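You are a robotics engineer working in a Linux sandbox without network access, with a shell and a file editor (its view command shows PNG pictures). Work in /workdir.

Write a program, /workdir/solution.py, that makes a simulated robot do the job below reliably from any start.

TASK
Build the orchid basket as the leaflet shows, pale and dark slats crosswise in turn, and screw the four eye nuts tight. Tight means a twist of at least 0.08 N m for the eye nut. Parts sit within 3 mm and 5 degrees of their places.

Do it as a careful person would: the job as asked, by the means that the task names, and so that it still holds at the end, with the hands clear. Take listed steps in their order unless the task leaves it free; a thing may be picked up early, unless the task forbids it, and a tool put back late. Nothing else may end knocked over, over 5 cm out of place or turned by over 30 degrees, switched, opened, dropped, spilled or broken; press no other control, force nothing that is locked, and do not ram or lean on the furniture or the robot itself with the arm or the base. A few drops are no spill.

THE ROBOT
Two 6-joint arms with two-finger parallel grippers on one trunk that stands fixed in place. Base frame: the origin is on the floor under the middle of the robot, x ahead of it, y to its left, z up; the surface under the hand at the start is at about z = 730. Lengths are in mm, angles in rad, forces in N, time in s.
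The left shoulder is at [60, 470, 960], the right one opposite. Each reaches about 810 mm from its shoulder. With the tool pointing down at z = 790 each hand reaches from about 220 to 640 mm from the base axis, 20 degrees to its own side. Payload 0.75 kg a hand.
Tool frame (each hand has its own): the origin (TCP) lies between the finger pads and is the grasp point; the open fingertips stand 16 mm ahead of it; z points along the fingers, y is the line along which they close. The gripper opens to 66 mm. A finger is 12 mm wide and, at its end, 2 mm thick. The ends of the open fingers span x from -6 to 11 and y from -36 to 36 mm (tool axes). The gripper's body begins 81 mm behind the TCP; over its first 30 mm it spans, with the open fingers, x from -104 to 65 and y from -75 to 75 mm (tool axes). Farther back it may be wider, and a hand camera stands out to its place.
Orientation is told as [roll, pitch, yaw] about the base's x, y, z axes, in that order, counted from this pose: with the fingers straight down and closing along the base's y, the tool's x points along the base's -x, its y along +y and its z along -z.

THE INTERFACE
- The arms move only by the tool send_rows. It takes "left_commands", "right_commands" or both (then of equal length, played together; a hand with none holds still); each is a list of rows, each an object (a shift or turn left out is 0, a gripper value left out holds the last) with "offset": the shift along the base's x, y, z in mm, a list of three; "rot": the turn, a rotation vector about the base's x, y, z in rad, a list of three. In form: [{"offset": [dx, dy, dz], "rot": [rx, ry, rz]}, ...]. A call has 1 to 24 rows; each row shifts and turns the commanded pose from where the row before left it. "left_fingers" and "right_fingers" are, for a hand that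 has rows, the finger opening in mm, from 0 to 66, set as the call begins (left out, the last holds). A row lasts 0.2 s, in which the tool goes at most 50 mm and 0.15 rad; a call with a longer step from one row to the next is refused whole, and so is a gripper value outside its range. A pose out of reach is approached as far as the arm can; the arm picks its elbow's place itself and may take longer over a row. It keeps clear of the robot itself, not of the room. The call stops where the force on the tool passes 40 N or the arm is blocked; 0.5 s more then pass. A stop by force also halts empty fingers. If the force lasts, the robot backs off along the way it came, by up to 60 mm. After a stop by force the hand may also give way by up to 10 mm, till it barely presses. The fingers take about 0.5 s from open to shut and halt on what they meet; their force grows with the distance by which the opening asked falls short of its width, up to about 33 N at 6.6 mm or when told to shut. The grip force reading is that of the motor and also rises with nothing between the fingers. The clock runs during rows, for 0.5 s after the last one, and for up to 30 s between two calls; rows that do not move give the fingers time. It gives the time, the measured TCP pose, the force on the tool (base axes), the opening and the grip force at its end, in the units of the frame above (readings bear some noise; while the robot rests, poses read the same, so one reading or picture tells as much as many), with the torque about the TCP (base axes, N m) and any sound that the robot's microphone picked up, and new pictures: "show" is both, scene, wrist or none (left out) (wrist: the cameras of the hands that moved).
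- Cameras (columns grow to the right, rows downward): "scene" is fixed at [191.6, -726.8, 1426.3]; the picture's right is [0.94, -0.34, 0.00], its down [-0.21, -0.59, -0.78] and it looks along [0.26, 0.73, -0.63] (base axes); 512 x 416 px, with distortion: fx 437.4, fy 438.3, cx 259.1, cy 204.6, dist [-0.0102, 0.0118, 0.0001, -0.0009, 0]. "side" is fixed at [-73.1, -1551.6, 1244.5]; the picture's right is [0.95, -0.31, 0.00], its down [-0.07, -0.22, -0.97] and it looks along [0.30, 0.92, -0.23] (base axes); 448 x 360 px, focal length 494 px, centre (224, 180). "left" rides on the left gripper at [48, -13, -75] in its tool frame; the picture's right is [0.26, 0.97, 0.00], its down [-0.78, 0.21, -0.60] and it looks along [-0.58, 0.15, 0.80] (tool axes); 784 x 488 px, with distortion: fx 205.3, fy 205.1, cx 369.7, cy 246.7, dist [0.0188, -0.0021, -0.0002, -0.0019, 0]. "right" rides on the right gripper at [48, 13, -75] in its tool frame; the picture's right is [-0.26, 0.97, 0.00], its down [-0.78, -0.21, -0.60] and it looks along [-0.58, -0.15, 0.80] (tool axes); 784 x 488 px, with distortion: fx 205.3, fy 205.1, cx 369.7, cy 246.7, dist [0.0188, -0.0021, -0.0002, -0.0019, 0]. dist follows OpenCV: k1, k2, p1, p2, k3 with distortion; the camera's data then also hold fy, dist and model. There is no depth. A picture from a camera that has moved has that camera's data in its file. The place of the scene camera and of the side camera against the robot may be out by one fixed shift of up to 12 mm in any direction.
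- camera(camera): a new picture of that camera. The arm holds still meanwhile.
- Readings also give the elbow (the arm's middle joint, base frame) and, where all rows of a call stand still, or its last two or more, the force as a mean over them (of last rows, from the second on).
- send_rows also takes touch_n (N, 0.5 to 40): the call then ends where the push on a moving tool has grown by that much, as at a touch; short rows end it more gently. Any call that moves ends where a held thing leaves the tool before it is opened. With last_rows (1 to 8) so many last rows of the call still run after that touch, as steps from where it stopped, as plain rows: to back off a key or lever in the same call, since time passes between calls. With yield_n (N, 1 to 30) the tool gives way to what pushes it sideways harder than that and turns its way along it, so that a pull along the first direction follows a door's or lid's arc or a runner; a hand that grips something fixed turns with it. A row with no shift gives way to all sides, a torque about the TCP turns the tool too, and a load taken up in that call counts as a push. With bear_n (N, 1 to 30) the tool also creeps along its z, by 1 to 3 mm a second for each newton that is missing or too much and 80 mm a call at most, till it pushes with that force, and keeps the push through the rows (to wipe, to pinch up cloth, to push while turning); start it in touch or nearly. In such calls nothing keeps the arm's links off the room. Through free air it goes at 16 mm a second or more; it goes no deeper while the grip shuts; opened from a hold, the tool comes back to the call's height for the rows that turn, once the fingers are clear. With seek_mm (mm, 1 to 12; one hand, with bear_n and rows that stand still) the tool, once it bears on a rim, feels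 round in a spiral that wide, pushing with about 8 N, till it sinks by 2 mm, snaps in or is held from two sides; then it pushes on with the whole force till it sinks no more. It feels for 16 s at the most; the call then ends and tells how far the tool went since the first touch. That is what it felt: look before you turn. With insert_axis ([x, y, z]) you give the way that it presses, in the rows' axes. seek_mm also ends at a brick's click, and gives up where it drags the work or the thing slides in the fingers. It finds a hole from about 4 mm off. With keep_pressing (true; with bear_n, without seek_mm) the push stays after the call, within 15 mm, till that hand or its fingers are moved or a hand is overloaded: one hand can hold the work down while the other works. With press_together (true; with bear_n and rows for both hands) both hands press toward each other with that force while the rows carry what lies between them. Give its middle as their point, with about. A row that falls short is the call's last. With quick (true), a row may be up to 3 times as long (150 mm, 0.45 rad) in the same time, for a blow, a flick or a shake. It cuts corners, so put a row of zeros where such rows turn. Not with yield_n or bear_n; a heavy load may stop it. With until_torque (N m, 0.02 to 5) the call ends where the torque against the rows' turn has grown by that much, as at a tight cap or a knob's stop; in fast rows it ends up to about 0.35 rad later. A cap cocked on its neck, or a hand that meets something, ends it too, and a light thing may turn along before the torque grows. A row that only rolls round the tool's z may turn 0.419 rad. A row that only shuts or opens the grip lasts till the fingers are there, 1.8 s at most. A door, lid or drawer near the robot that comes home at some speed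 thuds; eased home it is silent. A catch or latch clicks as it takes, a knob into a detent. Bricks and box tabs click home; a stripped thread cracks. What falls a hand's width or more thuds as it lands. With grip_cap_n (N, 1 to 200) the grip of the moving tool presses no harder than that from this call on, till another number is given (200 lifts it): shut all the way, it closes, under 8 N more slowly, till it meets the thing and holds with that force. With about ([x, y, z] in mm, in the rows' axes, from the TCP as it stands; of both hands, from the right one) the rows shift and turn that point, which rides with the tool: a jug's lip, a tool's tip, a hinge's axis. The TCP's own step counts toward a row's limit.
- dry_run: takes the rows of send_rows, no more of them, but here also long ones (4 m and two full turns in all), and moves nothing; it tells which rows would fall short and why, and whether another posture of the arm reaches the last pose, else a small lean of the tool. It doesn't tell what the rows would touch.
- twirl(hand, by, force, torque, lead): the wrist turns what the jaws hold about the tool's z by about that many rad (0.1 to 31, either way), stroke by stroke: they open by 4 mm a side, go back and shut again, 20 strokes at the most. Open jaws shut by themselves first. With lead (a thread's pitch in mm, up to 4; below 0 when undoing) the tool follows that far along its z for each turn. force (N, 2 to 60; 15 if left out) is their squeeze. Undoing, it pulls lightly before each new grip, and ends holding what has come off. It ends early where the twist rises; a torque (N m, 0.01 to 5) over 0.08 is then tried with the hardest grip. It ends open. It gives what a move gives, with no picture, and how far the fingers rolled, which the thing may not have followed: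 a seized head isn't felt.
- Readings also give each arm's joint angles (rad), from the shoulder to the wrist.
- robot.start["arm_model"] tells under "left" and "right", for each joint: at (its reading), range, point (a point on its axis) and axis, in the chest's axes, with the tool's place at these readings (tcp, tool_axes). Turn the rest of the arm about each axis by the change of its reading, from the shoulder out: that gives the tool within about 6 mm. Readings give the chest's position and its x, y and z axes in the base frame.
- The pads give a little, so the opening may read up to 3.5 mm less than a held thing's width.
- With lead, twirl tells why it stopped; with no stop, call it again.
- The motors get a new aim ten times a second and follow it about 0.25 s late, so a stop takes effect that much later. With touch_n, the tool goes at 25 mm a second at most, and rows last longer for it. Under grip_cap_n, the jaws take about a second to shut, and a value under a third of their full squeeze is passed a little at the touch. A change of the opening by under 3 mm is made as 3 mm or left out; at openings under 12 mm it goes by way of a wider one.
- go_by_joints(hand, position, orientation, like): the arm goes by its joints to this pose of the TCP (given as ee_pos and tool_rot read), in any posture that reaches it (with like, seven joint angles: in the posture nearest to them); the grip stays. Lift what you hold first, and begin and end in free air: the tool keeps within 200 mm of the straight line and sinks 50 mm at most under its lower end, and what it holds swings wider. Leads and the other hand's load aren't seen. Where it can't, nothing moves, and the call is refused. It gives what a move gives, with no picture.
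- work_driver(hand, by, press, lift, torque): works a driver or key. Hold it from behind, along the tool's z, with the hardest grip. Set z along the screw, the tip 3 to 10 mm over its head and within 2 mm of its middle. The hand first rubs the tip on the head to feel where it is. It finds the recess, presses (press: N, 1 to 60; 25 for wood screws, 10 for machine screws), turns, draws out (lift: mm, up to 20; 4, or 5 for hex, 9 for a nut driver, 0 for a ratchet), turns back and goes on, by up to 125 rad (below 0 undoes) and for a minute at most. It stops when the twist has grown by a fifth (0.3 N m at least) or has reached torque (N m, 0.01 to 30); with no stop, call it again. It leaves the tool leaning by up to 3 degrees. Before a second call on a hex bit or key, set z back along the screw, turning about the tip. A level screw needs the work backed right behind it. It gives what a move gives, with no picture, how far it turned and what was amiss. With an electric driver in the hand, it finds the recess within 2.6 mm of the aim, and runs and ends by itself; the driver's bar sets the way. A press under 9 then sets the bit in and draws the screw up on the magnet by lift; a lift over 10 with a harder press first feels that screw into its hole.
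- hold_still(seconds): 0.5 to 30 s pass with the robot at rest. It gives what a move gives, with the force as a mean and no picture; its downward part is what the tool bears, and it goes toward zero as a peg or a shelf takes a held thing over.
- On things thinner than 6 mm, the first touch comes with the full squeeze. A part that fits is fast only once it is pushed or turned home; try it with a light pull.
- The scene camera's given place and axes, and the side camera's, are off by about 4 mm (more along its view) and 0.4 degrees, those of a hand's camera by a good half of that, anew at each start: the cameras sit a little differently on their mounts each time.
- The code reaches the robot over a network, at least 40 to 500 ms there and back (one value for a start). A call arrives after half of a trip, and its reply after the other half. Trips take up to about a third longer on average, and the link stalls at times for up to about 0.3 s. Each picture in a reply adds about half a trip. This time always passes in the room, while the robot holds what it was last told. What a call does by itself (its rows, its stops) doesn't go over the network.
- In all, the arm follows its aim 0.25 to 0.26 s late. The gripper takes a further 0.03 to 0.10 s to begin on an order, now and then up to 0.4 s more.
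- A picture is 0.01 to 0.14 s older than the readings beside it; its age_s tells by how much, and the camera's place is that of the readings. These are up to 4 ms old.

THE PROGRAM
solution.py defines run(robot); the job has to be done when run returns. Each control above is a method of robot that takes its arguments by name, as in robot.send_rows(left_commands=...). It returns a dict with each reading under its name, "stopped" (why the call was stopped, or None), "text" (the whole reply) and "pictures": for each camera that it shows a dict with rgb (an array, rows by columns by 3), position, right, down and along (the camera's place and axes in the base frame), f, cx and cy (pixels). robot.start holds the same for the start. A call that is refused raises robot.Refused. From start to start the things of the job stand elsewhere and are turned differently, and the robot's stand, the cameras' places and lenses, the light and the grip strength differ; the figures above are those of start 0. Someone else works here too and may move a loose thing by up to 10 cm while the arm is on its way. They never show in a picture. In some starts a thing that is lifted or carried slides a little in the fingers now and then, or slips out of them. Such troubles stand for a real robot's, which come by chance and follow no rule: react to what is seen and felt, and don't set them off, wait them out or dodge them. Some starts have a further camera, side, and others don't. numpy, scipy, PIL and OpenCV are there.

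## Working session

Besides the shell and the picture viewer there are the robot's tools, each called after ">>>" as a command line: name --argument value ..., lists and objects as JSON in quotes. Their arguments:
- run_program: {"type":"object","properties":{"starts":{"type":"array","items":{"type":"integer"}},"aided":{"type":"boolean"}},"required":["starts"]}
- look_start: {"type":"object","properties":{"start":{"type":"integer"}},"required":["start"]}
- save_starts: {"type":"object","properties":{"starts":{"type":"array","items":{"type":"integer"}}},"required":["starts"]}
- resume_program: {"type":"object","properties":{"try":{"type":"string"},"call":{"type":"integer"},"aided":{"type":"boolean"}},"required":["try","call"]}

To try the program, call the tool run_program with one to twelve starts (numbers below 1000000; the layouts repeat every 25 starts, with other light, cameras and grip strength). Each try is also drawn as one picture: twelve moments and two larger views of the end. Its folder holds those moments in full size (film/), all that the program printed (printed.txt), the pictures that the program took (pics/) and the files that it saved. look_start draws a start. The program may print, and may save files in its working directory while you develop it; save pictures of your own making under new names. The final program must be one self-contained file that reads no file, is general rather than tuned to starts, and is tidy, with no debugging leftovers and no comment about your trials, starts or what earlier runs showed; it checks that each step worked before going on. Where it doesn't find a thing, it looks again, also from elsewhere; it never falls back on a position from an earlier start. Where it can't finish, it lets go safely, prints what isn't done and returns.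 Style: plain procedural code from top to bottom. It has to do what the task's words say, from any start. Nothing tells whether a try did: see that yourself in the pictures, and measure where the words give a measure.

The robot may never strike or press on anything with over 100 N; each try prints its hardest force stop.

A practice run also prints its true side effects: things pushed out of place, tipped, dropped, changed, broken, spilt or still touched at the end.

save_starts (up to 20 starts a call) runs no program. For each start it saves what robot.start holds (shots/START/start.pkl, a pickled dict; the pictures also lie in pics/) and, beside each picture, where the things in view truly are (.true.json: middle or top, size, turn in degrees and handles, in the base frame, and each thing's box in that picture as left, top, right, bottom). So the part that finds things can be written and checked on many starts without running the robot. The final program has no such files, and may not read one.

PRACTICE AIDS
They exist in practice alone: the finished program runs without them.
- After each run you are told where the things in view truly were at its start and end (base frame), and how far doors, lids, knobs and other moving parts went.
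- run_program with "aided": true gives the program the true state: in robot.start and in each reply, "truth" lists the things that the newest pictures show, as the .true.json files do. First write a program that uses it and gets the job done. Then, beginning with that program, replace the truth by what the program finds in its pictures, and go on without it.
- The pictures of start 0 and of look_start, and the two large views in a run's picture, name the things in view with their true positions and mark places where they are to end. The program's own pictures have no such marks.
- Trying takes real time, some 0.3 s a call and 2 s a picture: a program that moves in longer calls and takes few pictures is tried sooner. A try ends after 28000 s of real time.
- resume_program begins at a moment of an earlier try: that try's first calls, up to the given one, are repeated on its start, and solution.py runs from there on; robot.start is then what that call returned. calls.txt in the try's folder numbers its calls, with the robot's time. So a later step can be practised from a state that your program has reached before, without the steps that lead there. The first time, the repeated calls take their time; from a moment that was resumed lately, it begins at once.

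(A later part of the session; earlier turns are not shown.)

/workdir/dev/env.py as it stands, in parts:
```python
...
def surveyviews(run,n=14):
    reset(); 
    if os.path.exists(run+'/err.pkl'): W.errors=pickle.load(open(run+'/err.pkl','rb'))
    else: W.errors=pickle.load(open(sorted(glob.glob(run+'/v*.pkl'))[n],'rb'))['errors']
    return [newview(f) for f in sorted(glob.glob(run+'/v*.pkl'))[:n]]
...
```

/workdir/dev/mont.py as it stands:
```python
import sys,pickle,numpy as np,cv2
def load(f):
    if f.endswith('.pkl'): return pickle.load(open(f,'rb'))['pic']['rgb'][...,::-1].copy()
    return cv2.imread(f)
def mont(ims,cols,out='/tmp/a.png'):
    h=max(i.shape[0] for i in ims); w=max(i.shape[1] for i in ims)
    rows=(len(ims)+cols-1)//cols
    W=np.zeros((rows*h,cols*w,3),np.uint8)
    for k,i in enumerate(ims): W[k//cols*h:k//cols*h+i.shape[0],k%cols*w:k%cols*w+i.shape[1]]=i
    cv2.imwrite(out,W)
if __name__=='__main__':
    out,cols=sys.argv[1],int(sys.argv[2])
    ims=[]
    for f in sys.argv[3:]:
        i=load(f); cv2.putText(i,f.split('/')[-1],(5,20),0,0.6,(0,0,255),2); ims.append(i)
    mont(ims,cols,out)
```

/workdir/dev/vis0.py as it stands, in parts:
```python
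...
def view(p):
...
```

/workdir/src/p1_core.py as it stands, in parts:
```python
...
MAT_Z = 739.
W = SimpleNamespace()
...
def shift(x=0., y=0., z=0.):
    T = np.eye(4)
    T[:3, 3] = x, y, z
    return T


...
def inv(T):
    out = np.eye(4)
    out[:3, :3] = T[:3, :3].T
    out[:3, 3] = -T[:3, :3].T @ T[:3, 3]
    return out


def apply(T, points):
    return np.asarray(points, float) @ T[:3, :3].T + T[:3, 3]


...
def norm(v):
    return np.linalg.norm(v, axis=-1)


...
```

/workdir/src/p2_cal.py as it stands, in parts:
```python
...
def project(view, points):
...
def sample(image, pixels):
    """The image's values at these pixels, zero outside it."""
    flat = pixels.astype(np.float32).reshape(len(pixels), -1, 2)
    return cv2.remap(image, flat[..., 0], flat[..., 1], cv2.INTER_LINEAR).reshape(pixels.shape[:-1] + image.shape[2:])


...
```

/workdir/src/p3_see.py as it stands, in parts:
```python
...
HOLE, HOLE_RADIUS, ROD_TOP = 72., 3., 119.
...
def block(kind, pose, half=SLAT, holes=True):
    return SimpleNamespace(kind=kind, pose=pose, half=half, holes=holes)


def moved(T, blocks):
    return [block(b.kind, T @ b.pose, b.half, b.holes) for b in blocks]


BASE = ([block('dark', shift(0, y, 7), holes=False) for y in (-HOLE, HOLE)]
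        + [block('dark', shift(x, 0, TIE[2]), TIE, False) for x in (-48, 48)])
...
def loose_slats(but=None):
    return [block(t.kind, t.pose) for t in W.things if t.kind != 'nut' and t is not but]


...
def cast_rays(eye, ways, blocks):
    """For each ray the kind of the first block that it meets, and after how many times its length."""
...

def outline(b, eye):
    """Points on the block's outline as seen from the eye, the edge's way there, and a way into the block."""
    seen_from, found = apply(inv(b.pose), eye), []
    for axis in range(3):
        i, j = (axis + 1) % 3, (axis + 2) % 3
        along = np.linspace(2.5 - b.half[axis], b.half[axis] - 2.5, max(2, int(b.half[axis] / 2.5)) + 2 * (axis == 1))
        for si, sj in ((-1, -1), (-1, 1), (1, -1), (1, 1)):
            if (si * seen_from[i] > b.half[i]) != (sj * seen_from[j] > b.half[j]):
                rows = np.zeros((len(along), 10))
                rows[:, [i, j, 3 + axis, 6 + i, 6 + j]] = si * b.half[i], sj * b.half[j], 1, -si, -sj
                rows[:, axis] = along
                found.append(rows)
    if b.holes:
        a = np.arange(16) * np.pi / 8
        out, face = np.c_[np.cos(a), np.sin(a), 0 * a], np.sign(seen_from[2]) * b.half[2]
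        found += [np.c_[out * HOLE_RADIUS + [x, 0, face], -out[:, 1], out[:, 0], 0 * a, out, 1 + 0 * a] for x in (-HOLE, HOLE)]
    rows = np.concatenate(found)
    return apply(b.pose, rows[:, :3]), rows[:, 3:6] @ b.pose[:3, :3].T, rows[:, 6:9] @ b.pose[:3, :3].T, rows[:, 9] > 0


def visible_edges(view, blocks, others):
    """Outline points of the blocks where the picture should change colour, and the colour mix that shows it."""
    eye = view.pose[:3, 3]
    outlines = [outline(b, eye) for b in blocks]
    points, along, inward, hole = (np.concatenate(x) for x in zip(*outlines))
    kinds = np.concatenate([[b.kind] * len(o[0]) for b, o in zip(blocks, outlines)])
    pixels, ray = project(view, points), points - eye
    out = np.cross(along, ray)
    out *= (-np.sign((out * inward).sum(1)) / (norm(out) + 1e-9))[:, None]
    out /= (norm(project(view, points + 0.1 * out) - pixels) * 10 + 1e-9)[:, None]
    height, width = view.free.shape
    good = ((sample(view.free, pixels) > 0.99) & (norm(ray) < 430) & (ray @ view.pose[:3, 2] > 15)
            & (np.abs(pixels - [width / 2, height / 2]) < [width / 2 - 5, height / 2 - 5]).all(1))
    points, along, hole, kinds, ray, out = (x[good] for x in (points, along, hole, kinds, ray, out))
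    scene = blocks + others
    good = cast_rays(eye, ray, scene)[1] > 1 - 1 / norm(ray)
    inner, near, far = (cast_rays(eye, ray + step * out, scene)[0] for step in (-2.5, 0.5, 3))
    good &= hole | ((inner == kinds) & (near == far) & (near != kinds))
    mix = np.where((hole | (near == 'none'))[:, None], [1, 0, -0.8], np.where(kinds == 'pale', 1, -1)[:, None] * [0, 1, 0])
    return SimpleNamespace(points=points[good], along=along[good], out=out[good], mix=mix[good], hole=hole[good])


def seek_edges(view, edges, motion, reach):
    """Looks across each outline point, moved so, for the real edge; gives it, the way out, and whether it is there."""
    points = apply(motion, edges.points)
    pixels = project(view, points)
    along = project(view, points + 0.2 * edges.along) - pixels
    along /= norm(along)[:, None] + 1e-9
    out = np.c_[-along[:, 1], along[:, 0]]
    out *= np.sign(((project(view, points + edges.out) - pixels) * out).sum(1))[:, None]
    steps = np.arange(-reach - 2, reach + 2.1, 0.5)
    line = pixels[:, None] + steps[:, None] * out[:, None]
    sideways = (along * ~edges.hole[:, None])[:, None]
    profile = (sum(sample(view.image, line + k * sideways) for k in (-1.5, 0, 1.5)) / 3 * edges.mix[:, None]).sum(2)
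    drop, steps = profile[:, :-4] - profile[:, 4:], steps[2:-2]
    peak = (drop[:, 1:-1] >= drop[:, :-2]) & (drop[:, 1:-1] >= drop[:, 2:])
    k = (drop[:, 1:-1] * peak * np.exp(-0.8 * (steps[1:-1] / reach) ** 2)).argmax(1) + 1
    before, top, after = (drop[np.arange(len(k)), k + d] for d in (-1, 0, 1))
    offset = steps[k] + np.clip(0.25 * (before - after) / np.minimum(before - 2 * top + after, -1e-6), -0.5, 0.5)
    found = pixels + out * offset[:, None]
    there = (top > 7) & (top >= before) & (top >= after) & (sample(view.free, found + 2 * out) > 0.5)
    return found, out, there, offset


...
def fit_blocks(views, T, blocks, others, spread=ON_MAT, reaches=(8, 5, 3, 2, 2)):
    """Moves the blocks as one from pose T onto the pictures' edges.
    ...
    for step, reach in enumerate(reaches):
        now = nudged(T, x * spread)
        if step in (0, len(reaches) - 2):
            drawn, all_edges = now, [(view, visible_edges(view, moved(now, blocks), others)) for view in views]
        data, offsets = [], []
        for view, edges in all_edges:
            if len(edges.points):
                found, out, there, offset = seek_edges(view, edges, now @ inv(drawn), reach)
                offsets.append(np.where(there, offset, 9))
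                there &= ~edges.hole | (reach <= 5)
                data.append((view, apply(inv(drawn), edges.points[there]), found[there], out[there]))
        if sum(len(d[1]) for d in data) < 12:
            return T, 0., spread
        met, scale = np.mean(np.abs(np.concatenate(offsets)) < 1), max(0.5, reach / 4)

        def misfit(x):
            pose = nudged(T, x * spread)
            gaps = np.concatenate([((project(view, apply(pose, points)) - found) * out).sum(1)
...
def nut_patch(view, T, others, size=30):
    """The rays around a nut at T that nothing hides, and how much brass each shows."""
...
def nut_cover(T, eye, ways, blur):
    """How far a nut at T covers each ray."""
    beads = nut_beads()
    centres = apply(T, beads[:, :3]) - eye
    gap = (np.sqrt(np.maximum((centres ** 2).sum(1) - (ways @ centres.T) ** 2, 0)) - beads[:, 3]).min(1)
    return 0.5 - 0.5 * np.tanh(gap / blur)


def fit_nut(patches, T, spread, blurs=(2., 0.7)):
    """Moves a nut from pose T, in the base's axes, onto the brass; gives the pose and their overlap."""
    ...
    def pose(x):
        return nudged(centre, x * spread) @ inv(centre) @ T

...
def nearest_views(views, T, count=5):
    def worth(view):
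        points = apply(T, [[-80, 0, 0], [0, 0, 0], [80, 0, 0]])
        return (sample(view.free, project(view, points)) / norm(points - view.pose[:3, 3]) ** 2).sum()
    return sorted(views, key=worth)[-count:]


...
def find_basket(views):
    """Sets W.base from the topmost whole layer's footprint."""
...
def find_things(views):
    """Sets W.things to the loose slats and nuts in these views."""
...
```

View /tmp/a.png

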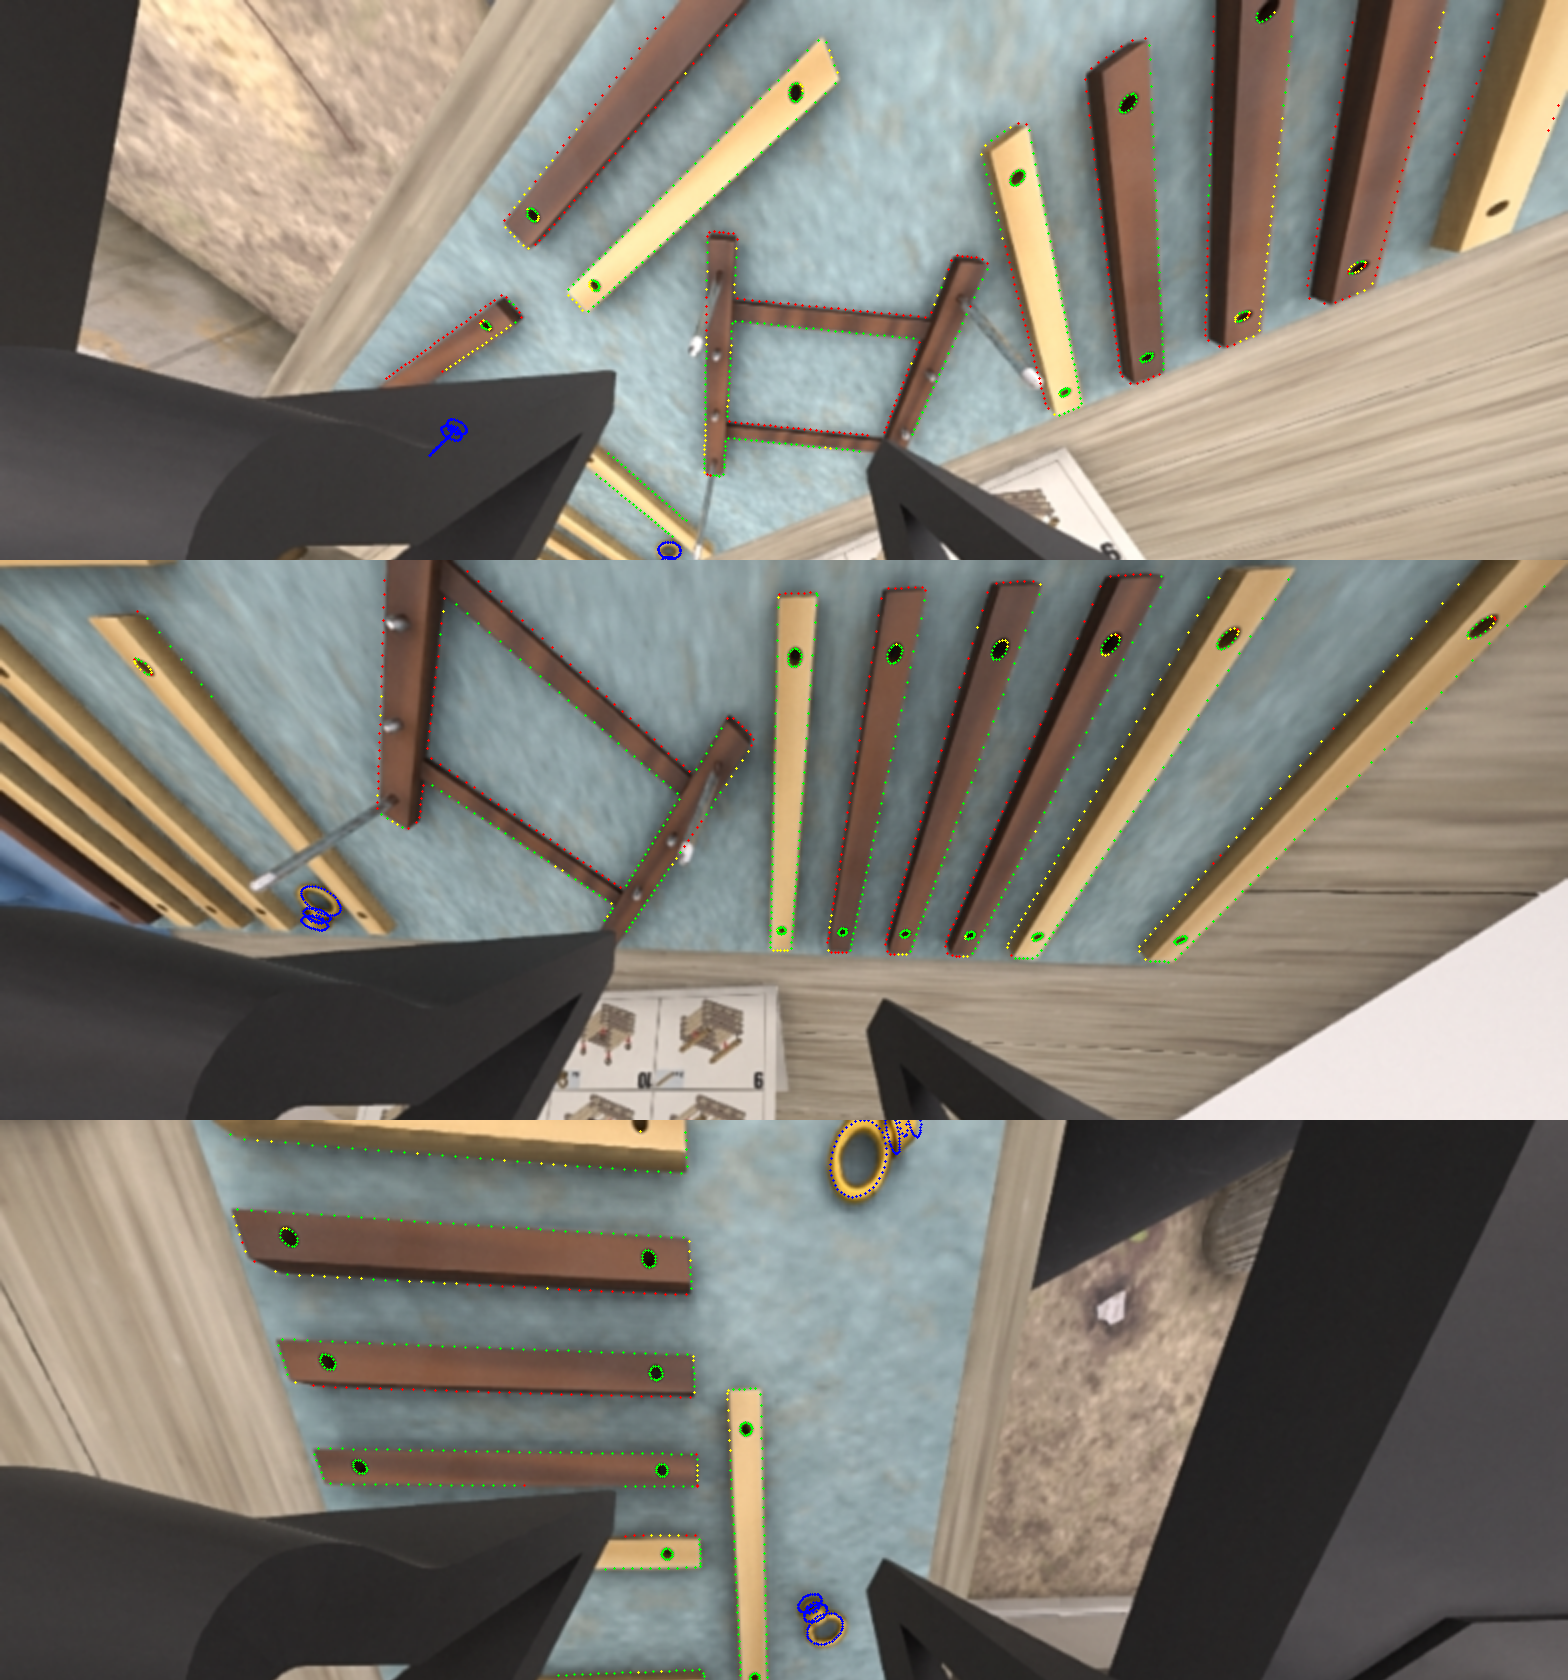

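```bash
cd /workdir; python3 - <<'E'
s=open('src/p3_see.py').read()
a=s.index("def outline("); b=s.index("def seek_edges")
s=s[:a]+'''def outline(b, eye):
    """Points on the block's edges as seen from the eye: where, the edge's way, a way into the block, and the sort.

    Sort 0 is the outline, 1 the rim of a hole, 2 the crease between the top and a side."""
    seen_from, found = apply(inv(b.pose), eye), []
    upward = np.abs(b.pose[2, :3]).argmax()
    for axis in range(3):
        i, j = (axis + 1) % 3, (axis + 2) % 3
        along = np.linspace(2.5 - b.half[axis], b.half[axis] - 2.5, max(2, int(b.half[axis] / 2.5)) + 2 * (axis == 1))
        for si, sj in ((-1, -1), (-1, 1), (1, -1), (1, 1)):
            faces = int(si * seen_from[i] > b.half[i]) + int(sj * seen_from[j] > b.half[j])
            rows = np.zeros((len(along), 10))
            rows[:, [i, j, 3 + axis, 6 + i, 6 + j]] = si * b.half[i], sj * b.half[j], 1, -si, -sj
            rows[:, axis] = along
            if faces == 1:
                found.append(rows)
            elif faces == 2 and axis != upward:
                other = i + j - upward
                rows[:, [6 + upward, 9]] = 0, 2
                if (abs(seen_from[other]) - b.half[other]) > 0.25 * abs(seen_from[upward]):
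                    found.append(rows)
    if b.holes:
        a = np.arange(16) * np.pi / 8
        out, face = np.c_[np.cos(a), np.sin(a), 0 * a], np.sign(seen_from[2]) * b.half[2]
        found += [np.c_[out * HOLE_RADIUS + [x, 0, face], -out[:, 1], out[:, 0], 0 * a, out, 1 + 0 * a] for x in (-HOLE, HOLE)]
    rows = np.concatenate(found)
    return apply(b.pose, rows[:, :3]), rows[:, 3:6] @ b.pose[:3, :3].T, rows[:, 6:9] @ b.pose[:3, :3].T, rows[:, 9]


def visible_edges(view, blocks, others):
    """Edge points of the blocks that the picture should show, each with the colour mix that drops across it."""
    eye = view.pose[:3, 3]
    outlines = [outline(b, eye) for b in blocks]
    points, along, inward, sort = (np.concatenate(x) for x in zip(*outlines))
    kinds = np.concatenate([[b.kind] * len(o[0]) for b, o in zip(blocks, outlines)])
    pixels, ray = project(view, points), points - eye
    out = np.cross(along, ray)
    out *= (-np.sign((out * inward).sum(1)) / (norm(out) + 1e-9))[:, None]
    out /= (norm(project(view, points + 0.1 * out) - pixels) * 10 + 1e-9)[:, None]
    height, width = view.free.shape
    good = ((sample(view.free, pixels) > 0.99) & (norm(ray) < 430) & (ray @ view.pose[:3, 2] > 15)
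            & (np.abs(pixels - [width / 2, height / 2]) < [width / 2 - 5, height / 2 - 5]).all(1))
    points, along, sort, kinds, ray, out = (x[good] for x in (points, along, sort, kinds, ray, out))
    scene = blocks + others
    good = cast_rays(eye, ray, scene)[1] > 1 - 1 / norm(ray)
    inner, near, far = (cast_rays(eye, ray + step * out, scene)[0] for step in (-2.5, 0.5, 2.5))
    good &= (inner == kinds) & (near == far) & ((near == kinds) == (sort > 0)) | (sort == 1)
    mixes = np.array([[1, 0, -0.8], [1, 0, 0], [0, -0.5, -0.5], [0, 1, 0]])
    mix = mixes[np.select([sort == 1, sort == 2, kinds == 'dark', near == 'dark'], [0, 1, 2, 3], 0)]
    return SimpleNamespace(points=points[good], along=along[good], out=out[good], mix=mix[good],
                           hole=sort[good] == 1, crease=sort[good] == 2)


'''+s[b:]
s=s.replace("offsets.append(np.where(there, offset, 9))\n                there &= ~edges.hole | (reach <= 5)","offsets.append(np.where(there, offset, 9)[~edges.crease])\n                there &= ~(edges.hole | edges.crease) | (reach <= 5)")
open('src/p3_see.py','w').write(s)
E
cat > /tmp/t6.py <<'E'
exec(open('/workdir/dev/env.py').read())
import io,contextlib
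D=[]
for s in(0,3,9,20):
    vs=surveyviews(f'runs/008_start{s}'); W.built=[]
    with contextlib.redirect_stdout(io.StringIO()) as o: find_basket(vs); find_things(vs)
    print([l.split()[-1] for l in o.getvalue().splitlines() if l[:4] in('dark','pale')],o.getvalue().splitlines()[0])
    D.append((vs,W.base,list(W.things)))
# block dims
def dims(name,make,x0,items):
    x=np.array(x0,float)
    for it in range(4):
        R=[]
        for vs,T,others in items:
            T=fit_blocks(vs,T,make(x),others,reaches=(3,2))[0]
            for v in vs:
                e=visible_edges(v,moved(T,make(x)),others)
                if len(e.points)<5: continue
                q,o,th,off=seek_edges(v,e,np.eye(4),3)
                J=[]
                for k in range(len(x)):
                    # displacement of each point for a change of the dims
                    d=np.zeros_like(e.points)
                    for b0,b1 in zip(moved(T,make(x)),moved(T,make(x+np.eye(len(x))[k]*.01))):
                        l=apply(inv(b0.pose),e.points); m=(np.abs(l)<b0.half+.01).all(1)&~e.hole
                        d[m]=apply(b1.pose,l[m]*b1.half/b0.half)-e.points[m]
                    J.append(((project(v,e.points+d)-project(v,e.points))*o).sum(1)/.01)
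                R.append(np.c_[np.array(J).T,off][th])
        R=np.concatenate(R); x=x+least_squares(lambda d:R[:,:-1]@d-R[:,-1],0*x,loss='cauchy',f_scale=.5).x
    print(name,x,np.median(np.abs(R[:,-1])))
dims('base',lambda x:[block('dark',shift(0,y,x[2]),x[:3].copy(),False) for y in(-x[3],x[3])]+[block('dark',shift(s*x[4],0,x[7]),np.array([x[5],64,x[6]]),False) for s in(-1,1)],[90,8,7,72,48,6,3,3],[(nearest_views(vs,B),B,[]) for vs,B,_ in D])
for kind in('pale','dark'):
    dims(kind,lambda x:[block(kind,shift(0,0,x[2]-7),x.copy())],[90,8,7],[(nearest_views(vs,t.pose,3),t.pose,[block(u.kind,u.pose) for u in th if u is not t and u.kind!='nut']) for vs,B,th in D for t in th[::2] if t.kind==kind])
pickle.dump([(B,th) for vs,B,th in D],open('/tmp/things.pkl','wb'))
# nut dims
items=[]
for vs,B,th in D:
    W.things=th
    for t in th:
        if t.kind=='nut':
            ps=[nut_patch(v,t.pose,loose_slats()+moved(B,BASE),27) for v in sorted(vs,key=lambda v:norm(v.pose[:3,3]-t.pose[:3,3]))]
            items.append([[p for p in ps if len(p[1])>2500][:3],t.pose])
x=np.array([9,12,26,12,3.])
def setd(x):
    global COLLAR_RADIUS,COLLAR_HEIGHT,RING_CENTRE,RING_RADIUS,RING_WIRE
    COLLAR_RADIUS,COLLAR_HEIGHT,RING_CENTRE,RING_RADIUS,RING_WIRE=x
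for it in range(5):
    setd(x); ms=[]
    for i in items: i[1],m=fit_nut(i[0],i[1],np.array([5,5,5,.3,.3,.3]),(0.7,)); ms.append(m)
    def f(x):
        setd(x); return np.concatenate([nut_cover(T,e,w,.7)-b for ps,T in items for e,w,b in ps])
    x=least_squares(f,x,max_nfev=4).x; print(x,np.mean(ms))
for ps,T in items: print(T[2,3]-MAT_Z,T[2,:3])
E
python3 /tmp/t6.py
```

```text
['0.96', '0.93', '0.83', '0.9', '0.88', '0.88', '0.92', '0.88', '0.96', '0.85', '0.83', '0.95', '0.98', '0.93', '0.98', '0.97'] basket [np.float64(0.96), np.float64(0.52), np.float64(0.39), np.float64(0.51)]
['0.87', '0.86', '0.87', '0.81', '0.86', '0.87', '0.89', '0.81', '0.87', '0.93', '0.83', '1.0', '0.99', '0.93', '1.0', '0.96'] basket [np.float64(0.96), np.float64(0.55), np.float64(0.49), np.float64(0.57)]
['1.0', '0.76', '0.83', '0.87', '0.85', '0.84', '0.87', '0.91', '0.9', '0.84', '0.97', '0.88', '0.98', '0.94', '0.97', '0.95'] basket [np.float64(0.96), np.float64(0.51), np.float64(0.53), np.float64(0.53)]
['0.87', '0.9', '0.93', '0.81', '0.84', '0.76', '0.86', '0.73', '0.86', '0.83', '0.94', '0.66', '0.85', '0.98', '0.87', '0.79'] basket [np.float64(0.92), np.float64(0.33), np.float64(0.44), np.float64(0.45)]
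base [89.74  8.05  6.37 71.97 48.02  5.92  3.07  3.08] 0.19095376752394316
pale [89.61  7.9   7.1 ] 0.24999436125568508
dark [90.01  8.07  6.64] 0.20663205556725758
[ 7.73 13.2  25.49 11.21  2.99] 0.6955889661165036
[ 7.59 13.29 25.16 10.85  2.98] 0.7657330313702126
[ 7.59 13.09 24.85 10.68  2.97] 0.787420642121411
[ 7.65 12.91 24.52 10.6   2.97] 0.7983722990292812
[ 7.7  12.63 24.18 10.56  2.96] 0.8065308194276626
12.87157847782862 [ 0.05  0.95 -0.31]
12.568549684273876 [-0.07  0.95 -0.31]
9.816051902544928 [-0.36  0.91 -0.19]
8.99500851783273 [-0.13  0.98 -0.15]
12.010491984575538 [-0.09  0.95 -0.29]
12.398026574300047 [ 0.15  0.94 -0.31]
-4.211278992321013 [ 0.07 -0.01  1.  ]
11.871719449250577 [ 0.11  0.98 -0.18]
11.782535838066565 [-0.03  0.96 -0.26]
12.800895894608857 [ 0.04  0.95 -0.31]
10.798962544763981 [-0.02  0.98 -0.21]
12.33743098048808 [-0.12  0.95 -0.29]
13.58236433831405 [ 0.01  0.96 -0.28]
13.010947107434731 [ 0.02  0.95 -0.33]
10.15572357919541 [ 0.    0.98 -0.18]
12.078287477670756 [ 0.05  0.94 -0.33]
```

```bash
cd /workdir; cat > /tmp/t7.py <<'E'
exec(open('/workdir/dev/env.py').read())
D=pickle.load(open('/tmp/things.pkl','rb')); items=[]
for s,(B,th) in zip((0,3,9,20),D):
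    vs=surveyviews(f'runs/008_start{s}'); W.things=th
    for t in th:
        if t.kind=='nut':
            ps=[nut_patch(v,t.pose,loose_slats()+moved(B,BASE),27) for v in sorted(vs,key=lambda v:norm(v.pose[:3,3]-t.pose[:3,3]))]
            items.append([[p for p in ps if len(p[1])>2500][:3],t.pose@shift(z=26)])
x=np.array([7.8,9,21,10.5,3.])
def setd(x):
    global COLLAR_RADIUS,COLLAR_HEIGHT,RING_CENTRE,RING_RADIUS,RING_WIRE
    COLLAR_RADIUS,COLLAR_HEIGHT,RING_CENTRE,RING_RADIUS,RING_WIRE=x
for it in range(5):
    setd(x); ms=[]
    for i in items: T,m=fit_nut(i[0],i[1]@shift(z=-x[2]),np.array([5,5,5,.3,.3,.3]),(0.7,)); ms.append(m); i[1]=T@shift(z=x[2])
    def f(x):
        setd(x); return np.concatenate([nut_cover(T@shift(z=-x[2]),e,w,.7)-b for ps,T in items for e,w,b in ps])
    x=least_squares(f,x,max_nfev=4).x; print(x,np.mean(ms))
for ps,T in items: print(T[2,3]-MAT_Z,(T@shift(z=-x[2]))[2,3]-MAT_Z,T[2,:3])
ims=[]
for ps,T in items[:8]:
  for e,w,b in ps:
    c=T[:3,3]-e; a=np.cross(c,[1,0,0]); a/=norm(a); bb=np.cross(c,a); bb/=norm(bb)
    im=np.zeros((240,240,3),np.uint8); m=nut_cover(T@shift(z=-x[2]),e,w,.7)
    for wi,bi,mi in zip(w,b,m): cv2.circle(im,(int(120+wi@a*norm(c)*3.6),int(120+wi@bb*norm(c)*3.6)),2,(0,int(bi*255),int(mi*255)),-1)
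    ims.append(im)
mont(ims,6)
E
python3 /tmp/t7.py
```

```text
[ 8.2   9.64 21.16 10.48  2.98] 0.8535783417182745
[ 8.22  9.94 21.24 10.46  2.97] 0.8627488686516025
[ 8.22 10.04 21.26 10.46  2.96] 0.863024857733642
[ 8.22 10.08 21.27 10.45  2.96] 0.8630388785301399
[ 8.23 10.11 21.28 10.45  2.96] 0.8630184727997701
5.5169525549921445 8.723915355038116 [ 0.06  0.99 -0.15]
5.031191096887937 10.685197817049925 [-0.08  0.96 -0.27]
5.593602686331224 8.341135361828833 [-0.34  0.93 -0.13]
6.277195563747796 9.625193712961732 [-0.12  0.98 -0.16]
5.269207856804314 9.659508847607185 [-0.13  0.97 -0.21]
5.272331907886382 10.673535522416046 [ 0.15  0.96 -0.25]
20.069296024541472 -1.1877841394119741 [ 0.04 -0.01  1.  ]
7.623784734810329 12.386032813776183 [ 0.08  0.97 -0.22]
5.60184566745761 9.999692317875542 [-0.04  0.98 -0.21]
5.653460559609812 10.698474348880382 [ 0.02  0.97 -0.24]
5.826798968221624 9.948605543394478 [-0.    0.98 -0.19]
5.694104576380937 10.15999380548601 [-0.15  0.97 -0.21]
7.547824091731286 12.782514202144966 [-0.01  0.97 -0.25]
5.165033562429244 9.996746406278135 [ 0.02  0.97 -0.23]
6.21036792237669 10.93246895214861 [ 0.    0.98 -0.22]
4.326907924775924 8.467796863928811 [-0.    0.98 -0.19]
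```

View /tmp/a.png

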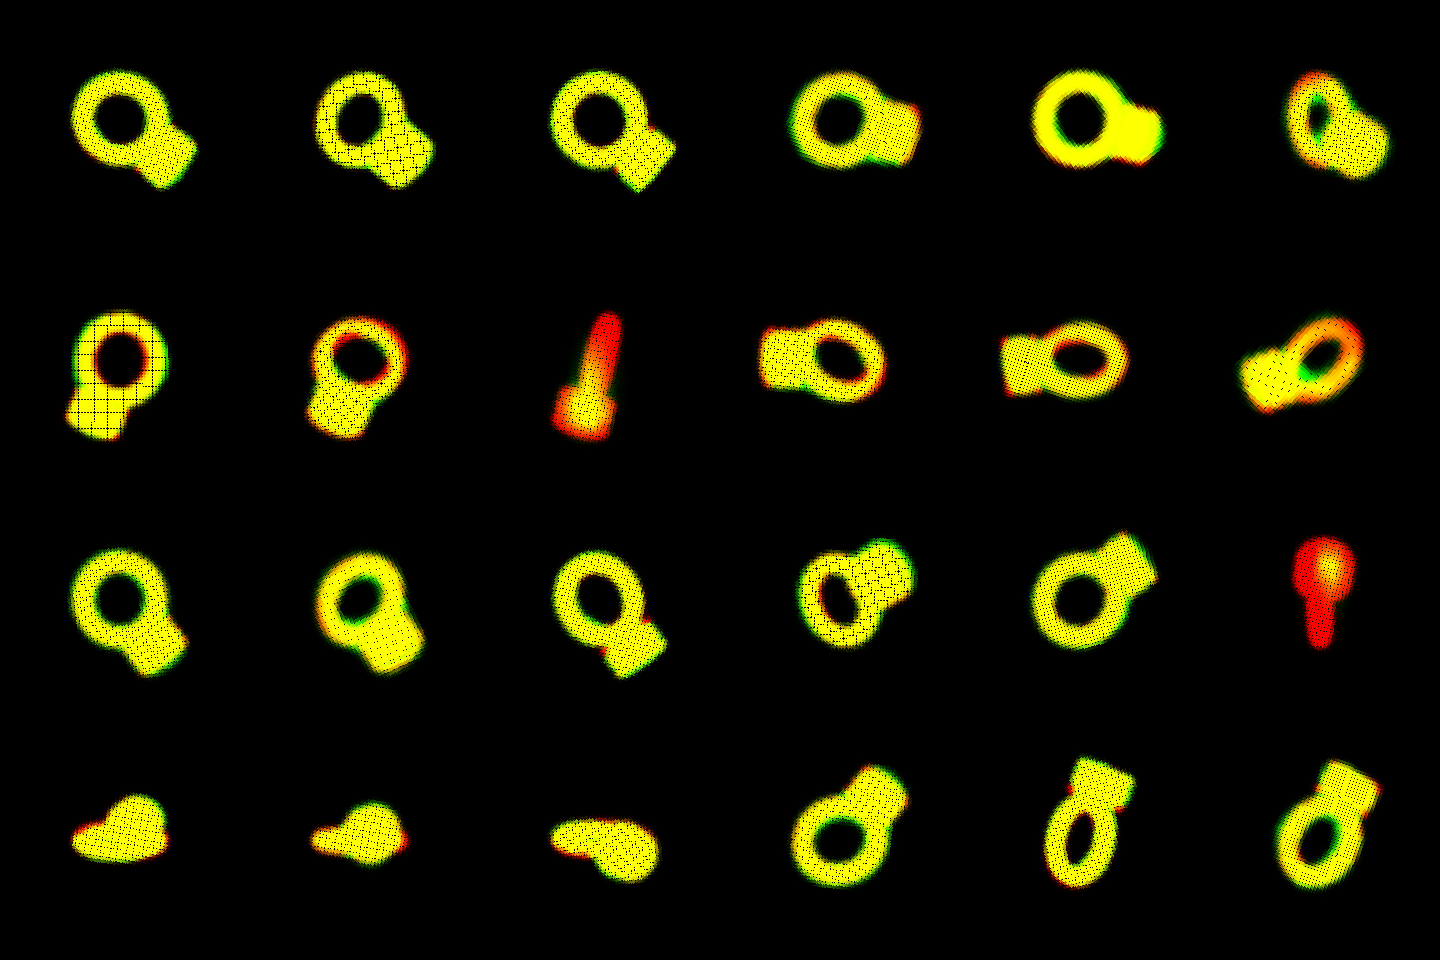

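```bash
cd /workdir; sed -i 's/^COLLAR_RADIUS, COLLAR_HEIGHT, RING_CENTRE, RING_RADIUS, RING_WIRE = .*/COLLAR_RADIUS, COLLAR_HEIGHT, RING_CENTRE, RING_RADIUS, RING_WIRE = 8.1, 10., 21., 10.5, 2.9/' src/p3_see.py; python3 - <<'E'
import json,glob
for s in range(25):
    th={}
    for f in glob.glob(f'shots/{s}/pics/*.true.json'):
        for t in json.load(open(f))['things']: th[(t['name'],tuple(t['centre']))]=t
    b=[t for t in th.values() if 'base' in t['name']][0]
    xs=[t['centre'][0] for t in th.values() if abs(t['yaw'])<.1]
    print(s,b['centre'],b['yaw'],'row x',max(set(xs),key=xs.count),len(th))
E
python3 - <<'E'
import cv2,sys,glob
sys.path.insert(0,'/workdir/dev')
from mont import mont
fs=sorted(glob.glob('/workdir/runs/009_start0/film/*'))
print(fs)
E
```

```text
0 [490.0, 30.0, 798.0] -90.0 row x 520.0 16
1 [540.0, 80.0, 798.0] -90.0 row x 570.0 16
2 [490.0, 30.0, 798.0] -90.0 row x 520.0 16
3 [498.0, 35.0, 798.0] -40.0 row x 520.0 16
4 [390.0, 30.0, 798.0] -90.0 row x 420.0 16
5 [540.0, 30.0, 798.0] -90.0 row x 570.0 16
6 [440.0, 80.0, 798.0] -90.0 row x 470.0 16
7 [490.0, 80.0, 798.0] -90.0 row x 520.0 16
8 [490.0, 30.0, 798.0] -90.0 row x 520.0 16
9 [440.0, 30.0, 798.0] -90.0 row x 470.0 16
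10 [481.0, 35.0, 798.0] -89.0 row x 520.0 16
11 [490.0, 80.0, 798.0] -90.0 row x 520.0 16
12 [490.0, 130.0, 798.0] -90.0 row x 520.0 16
13 [490.0, 30.0, 798.0] -90.0 row x 520.0 16
14 [440.0, 80.0, 798.0] -90.0 row x 470.0 16
15 [543.0, 93.0, 798.0] 92.0 row x 570.0 16
16 [490.0, 130.0, 798.0] -90.0 row x 520.0 16
17 [440.0, 30.0, 798.0] -90.0 row x 470.0 16
18 [440.0, 80.0, 798.0] -90.0 row x 470.0 16
19 [490.0, 30.0, 798.0] -90.0 row x 520.0 16
20 [490.0, 30.0, 798.0] -90.0 row x 520.0 16
21 [540.0, 30.0, 798.0] -90.0 row x 570.0 16
22 [540.0, 80.0, 798.0] -90.0 row x 570.0 16
23 [490.0, 30.0, 798.0] -90.0 row x 520.0 16
24 [490.0, 30.0, 798.0] -90.0 row x 520.0 16
['/workdir/runs/009_start0/film/00_0s.png', '/workdir/runs/009_start0/film/01_11s.png', '/workdir/runs/009_start0/film/02_29s.png', '/workdir/runs/009_start0/film/03_39s.png', '/workdir/runs/009_start0/film/04_55s.png', '/workdir/runs/009_start0/film/05_69s.png', '/workdir/runs/009_start0/film/06_98s.png', '/workdir/runs/009_start0/film/07_114s.png', '/workdir/runs/009_start0/film/08_136s.png', '/workdir/runs/009_start0/film/09_151s.png', '/workdir/runs/009_start0/film/10_178s.png', '/workdir/runs/009_start0/film/11_188s.png']
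```

```bash
cd /workdir; python3 - <<'E'
import cv2,sys,glob
sys.path.insert(0,'/workdir/dev')
from mont import mont
fs=sorted(glob.glob('/workdir/runs/008_start*/film/*'))
print(cv2.imread(fs[0]).shape)
mont([cv2.imread(f) for f in (fs[1],fs[3],fs[4],fs[8],fs[14],fs[16],fs[27],fs[28],fs[40])],3)
E
```

```text
(400, 640, 3)
```

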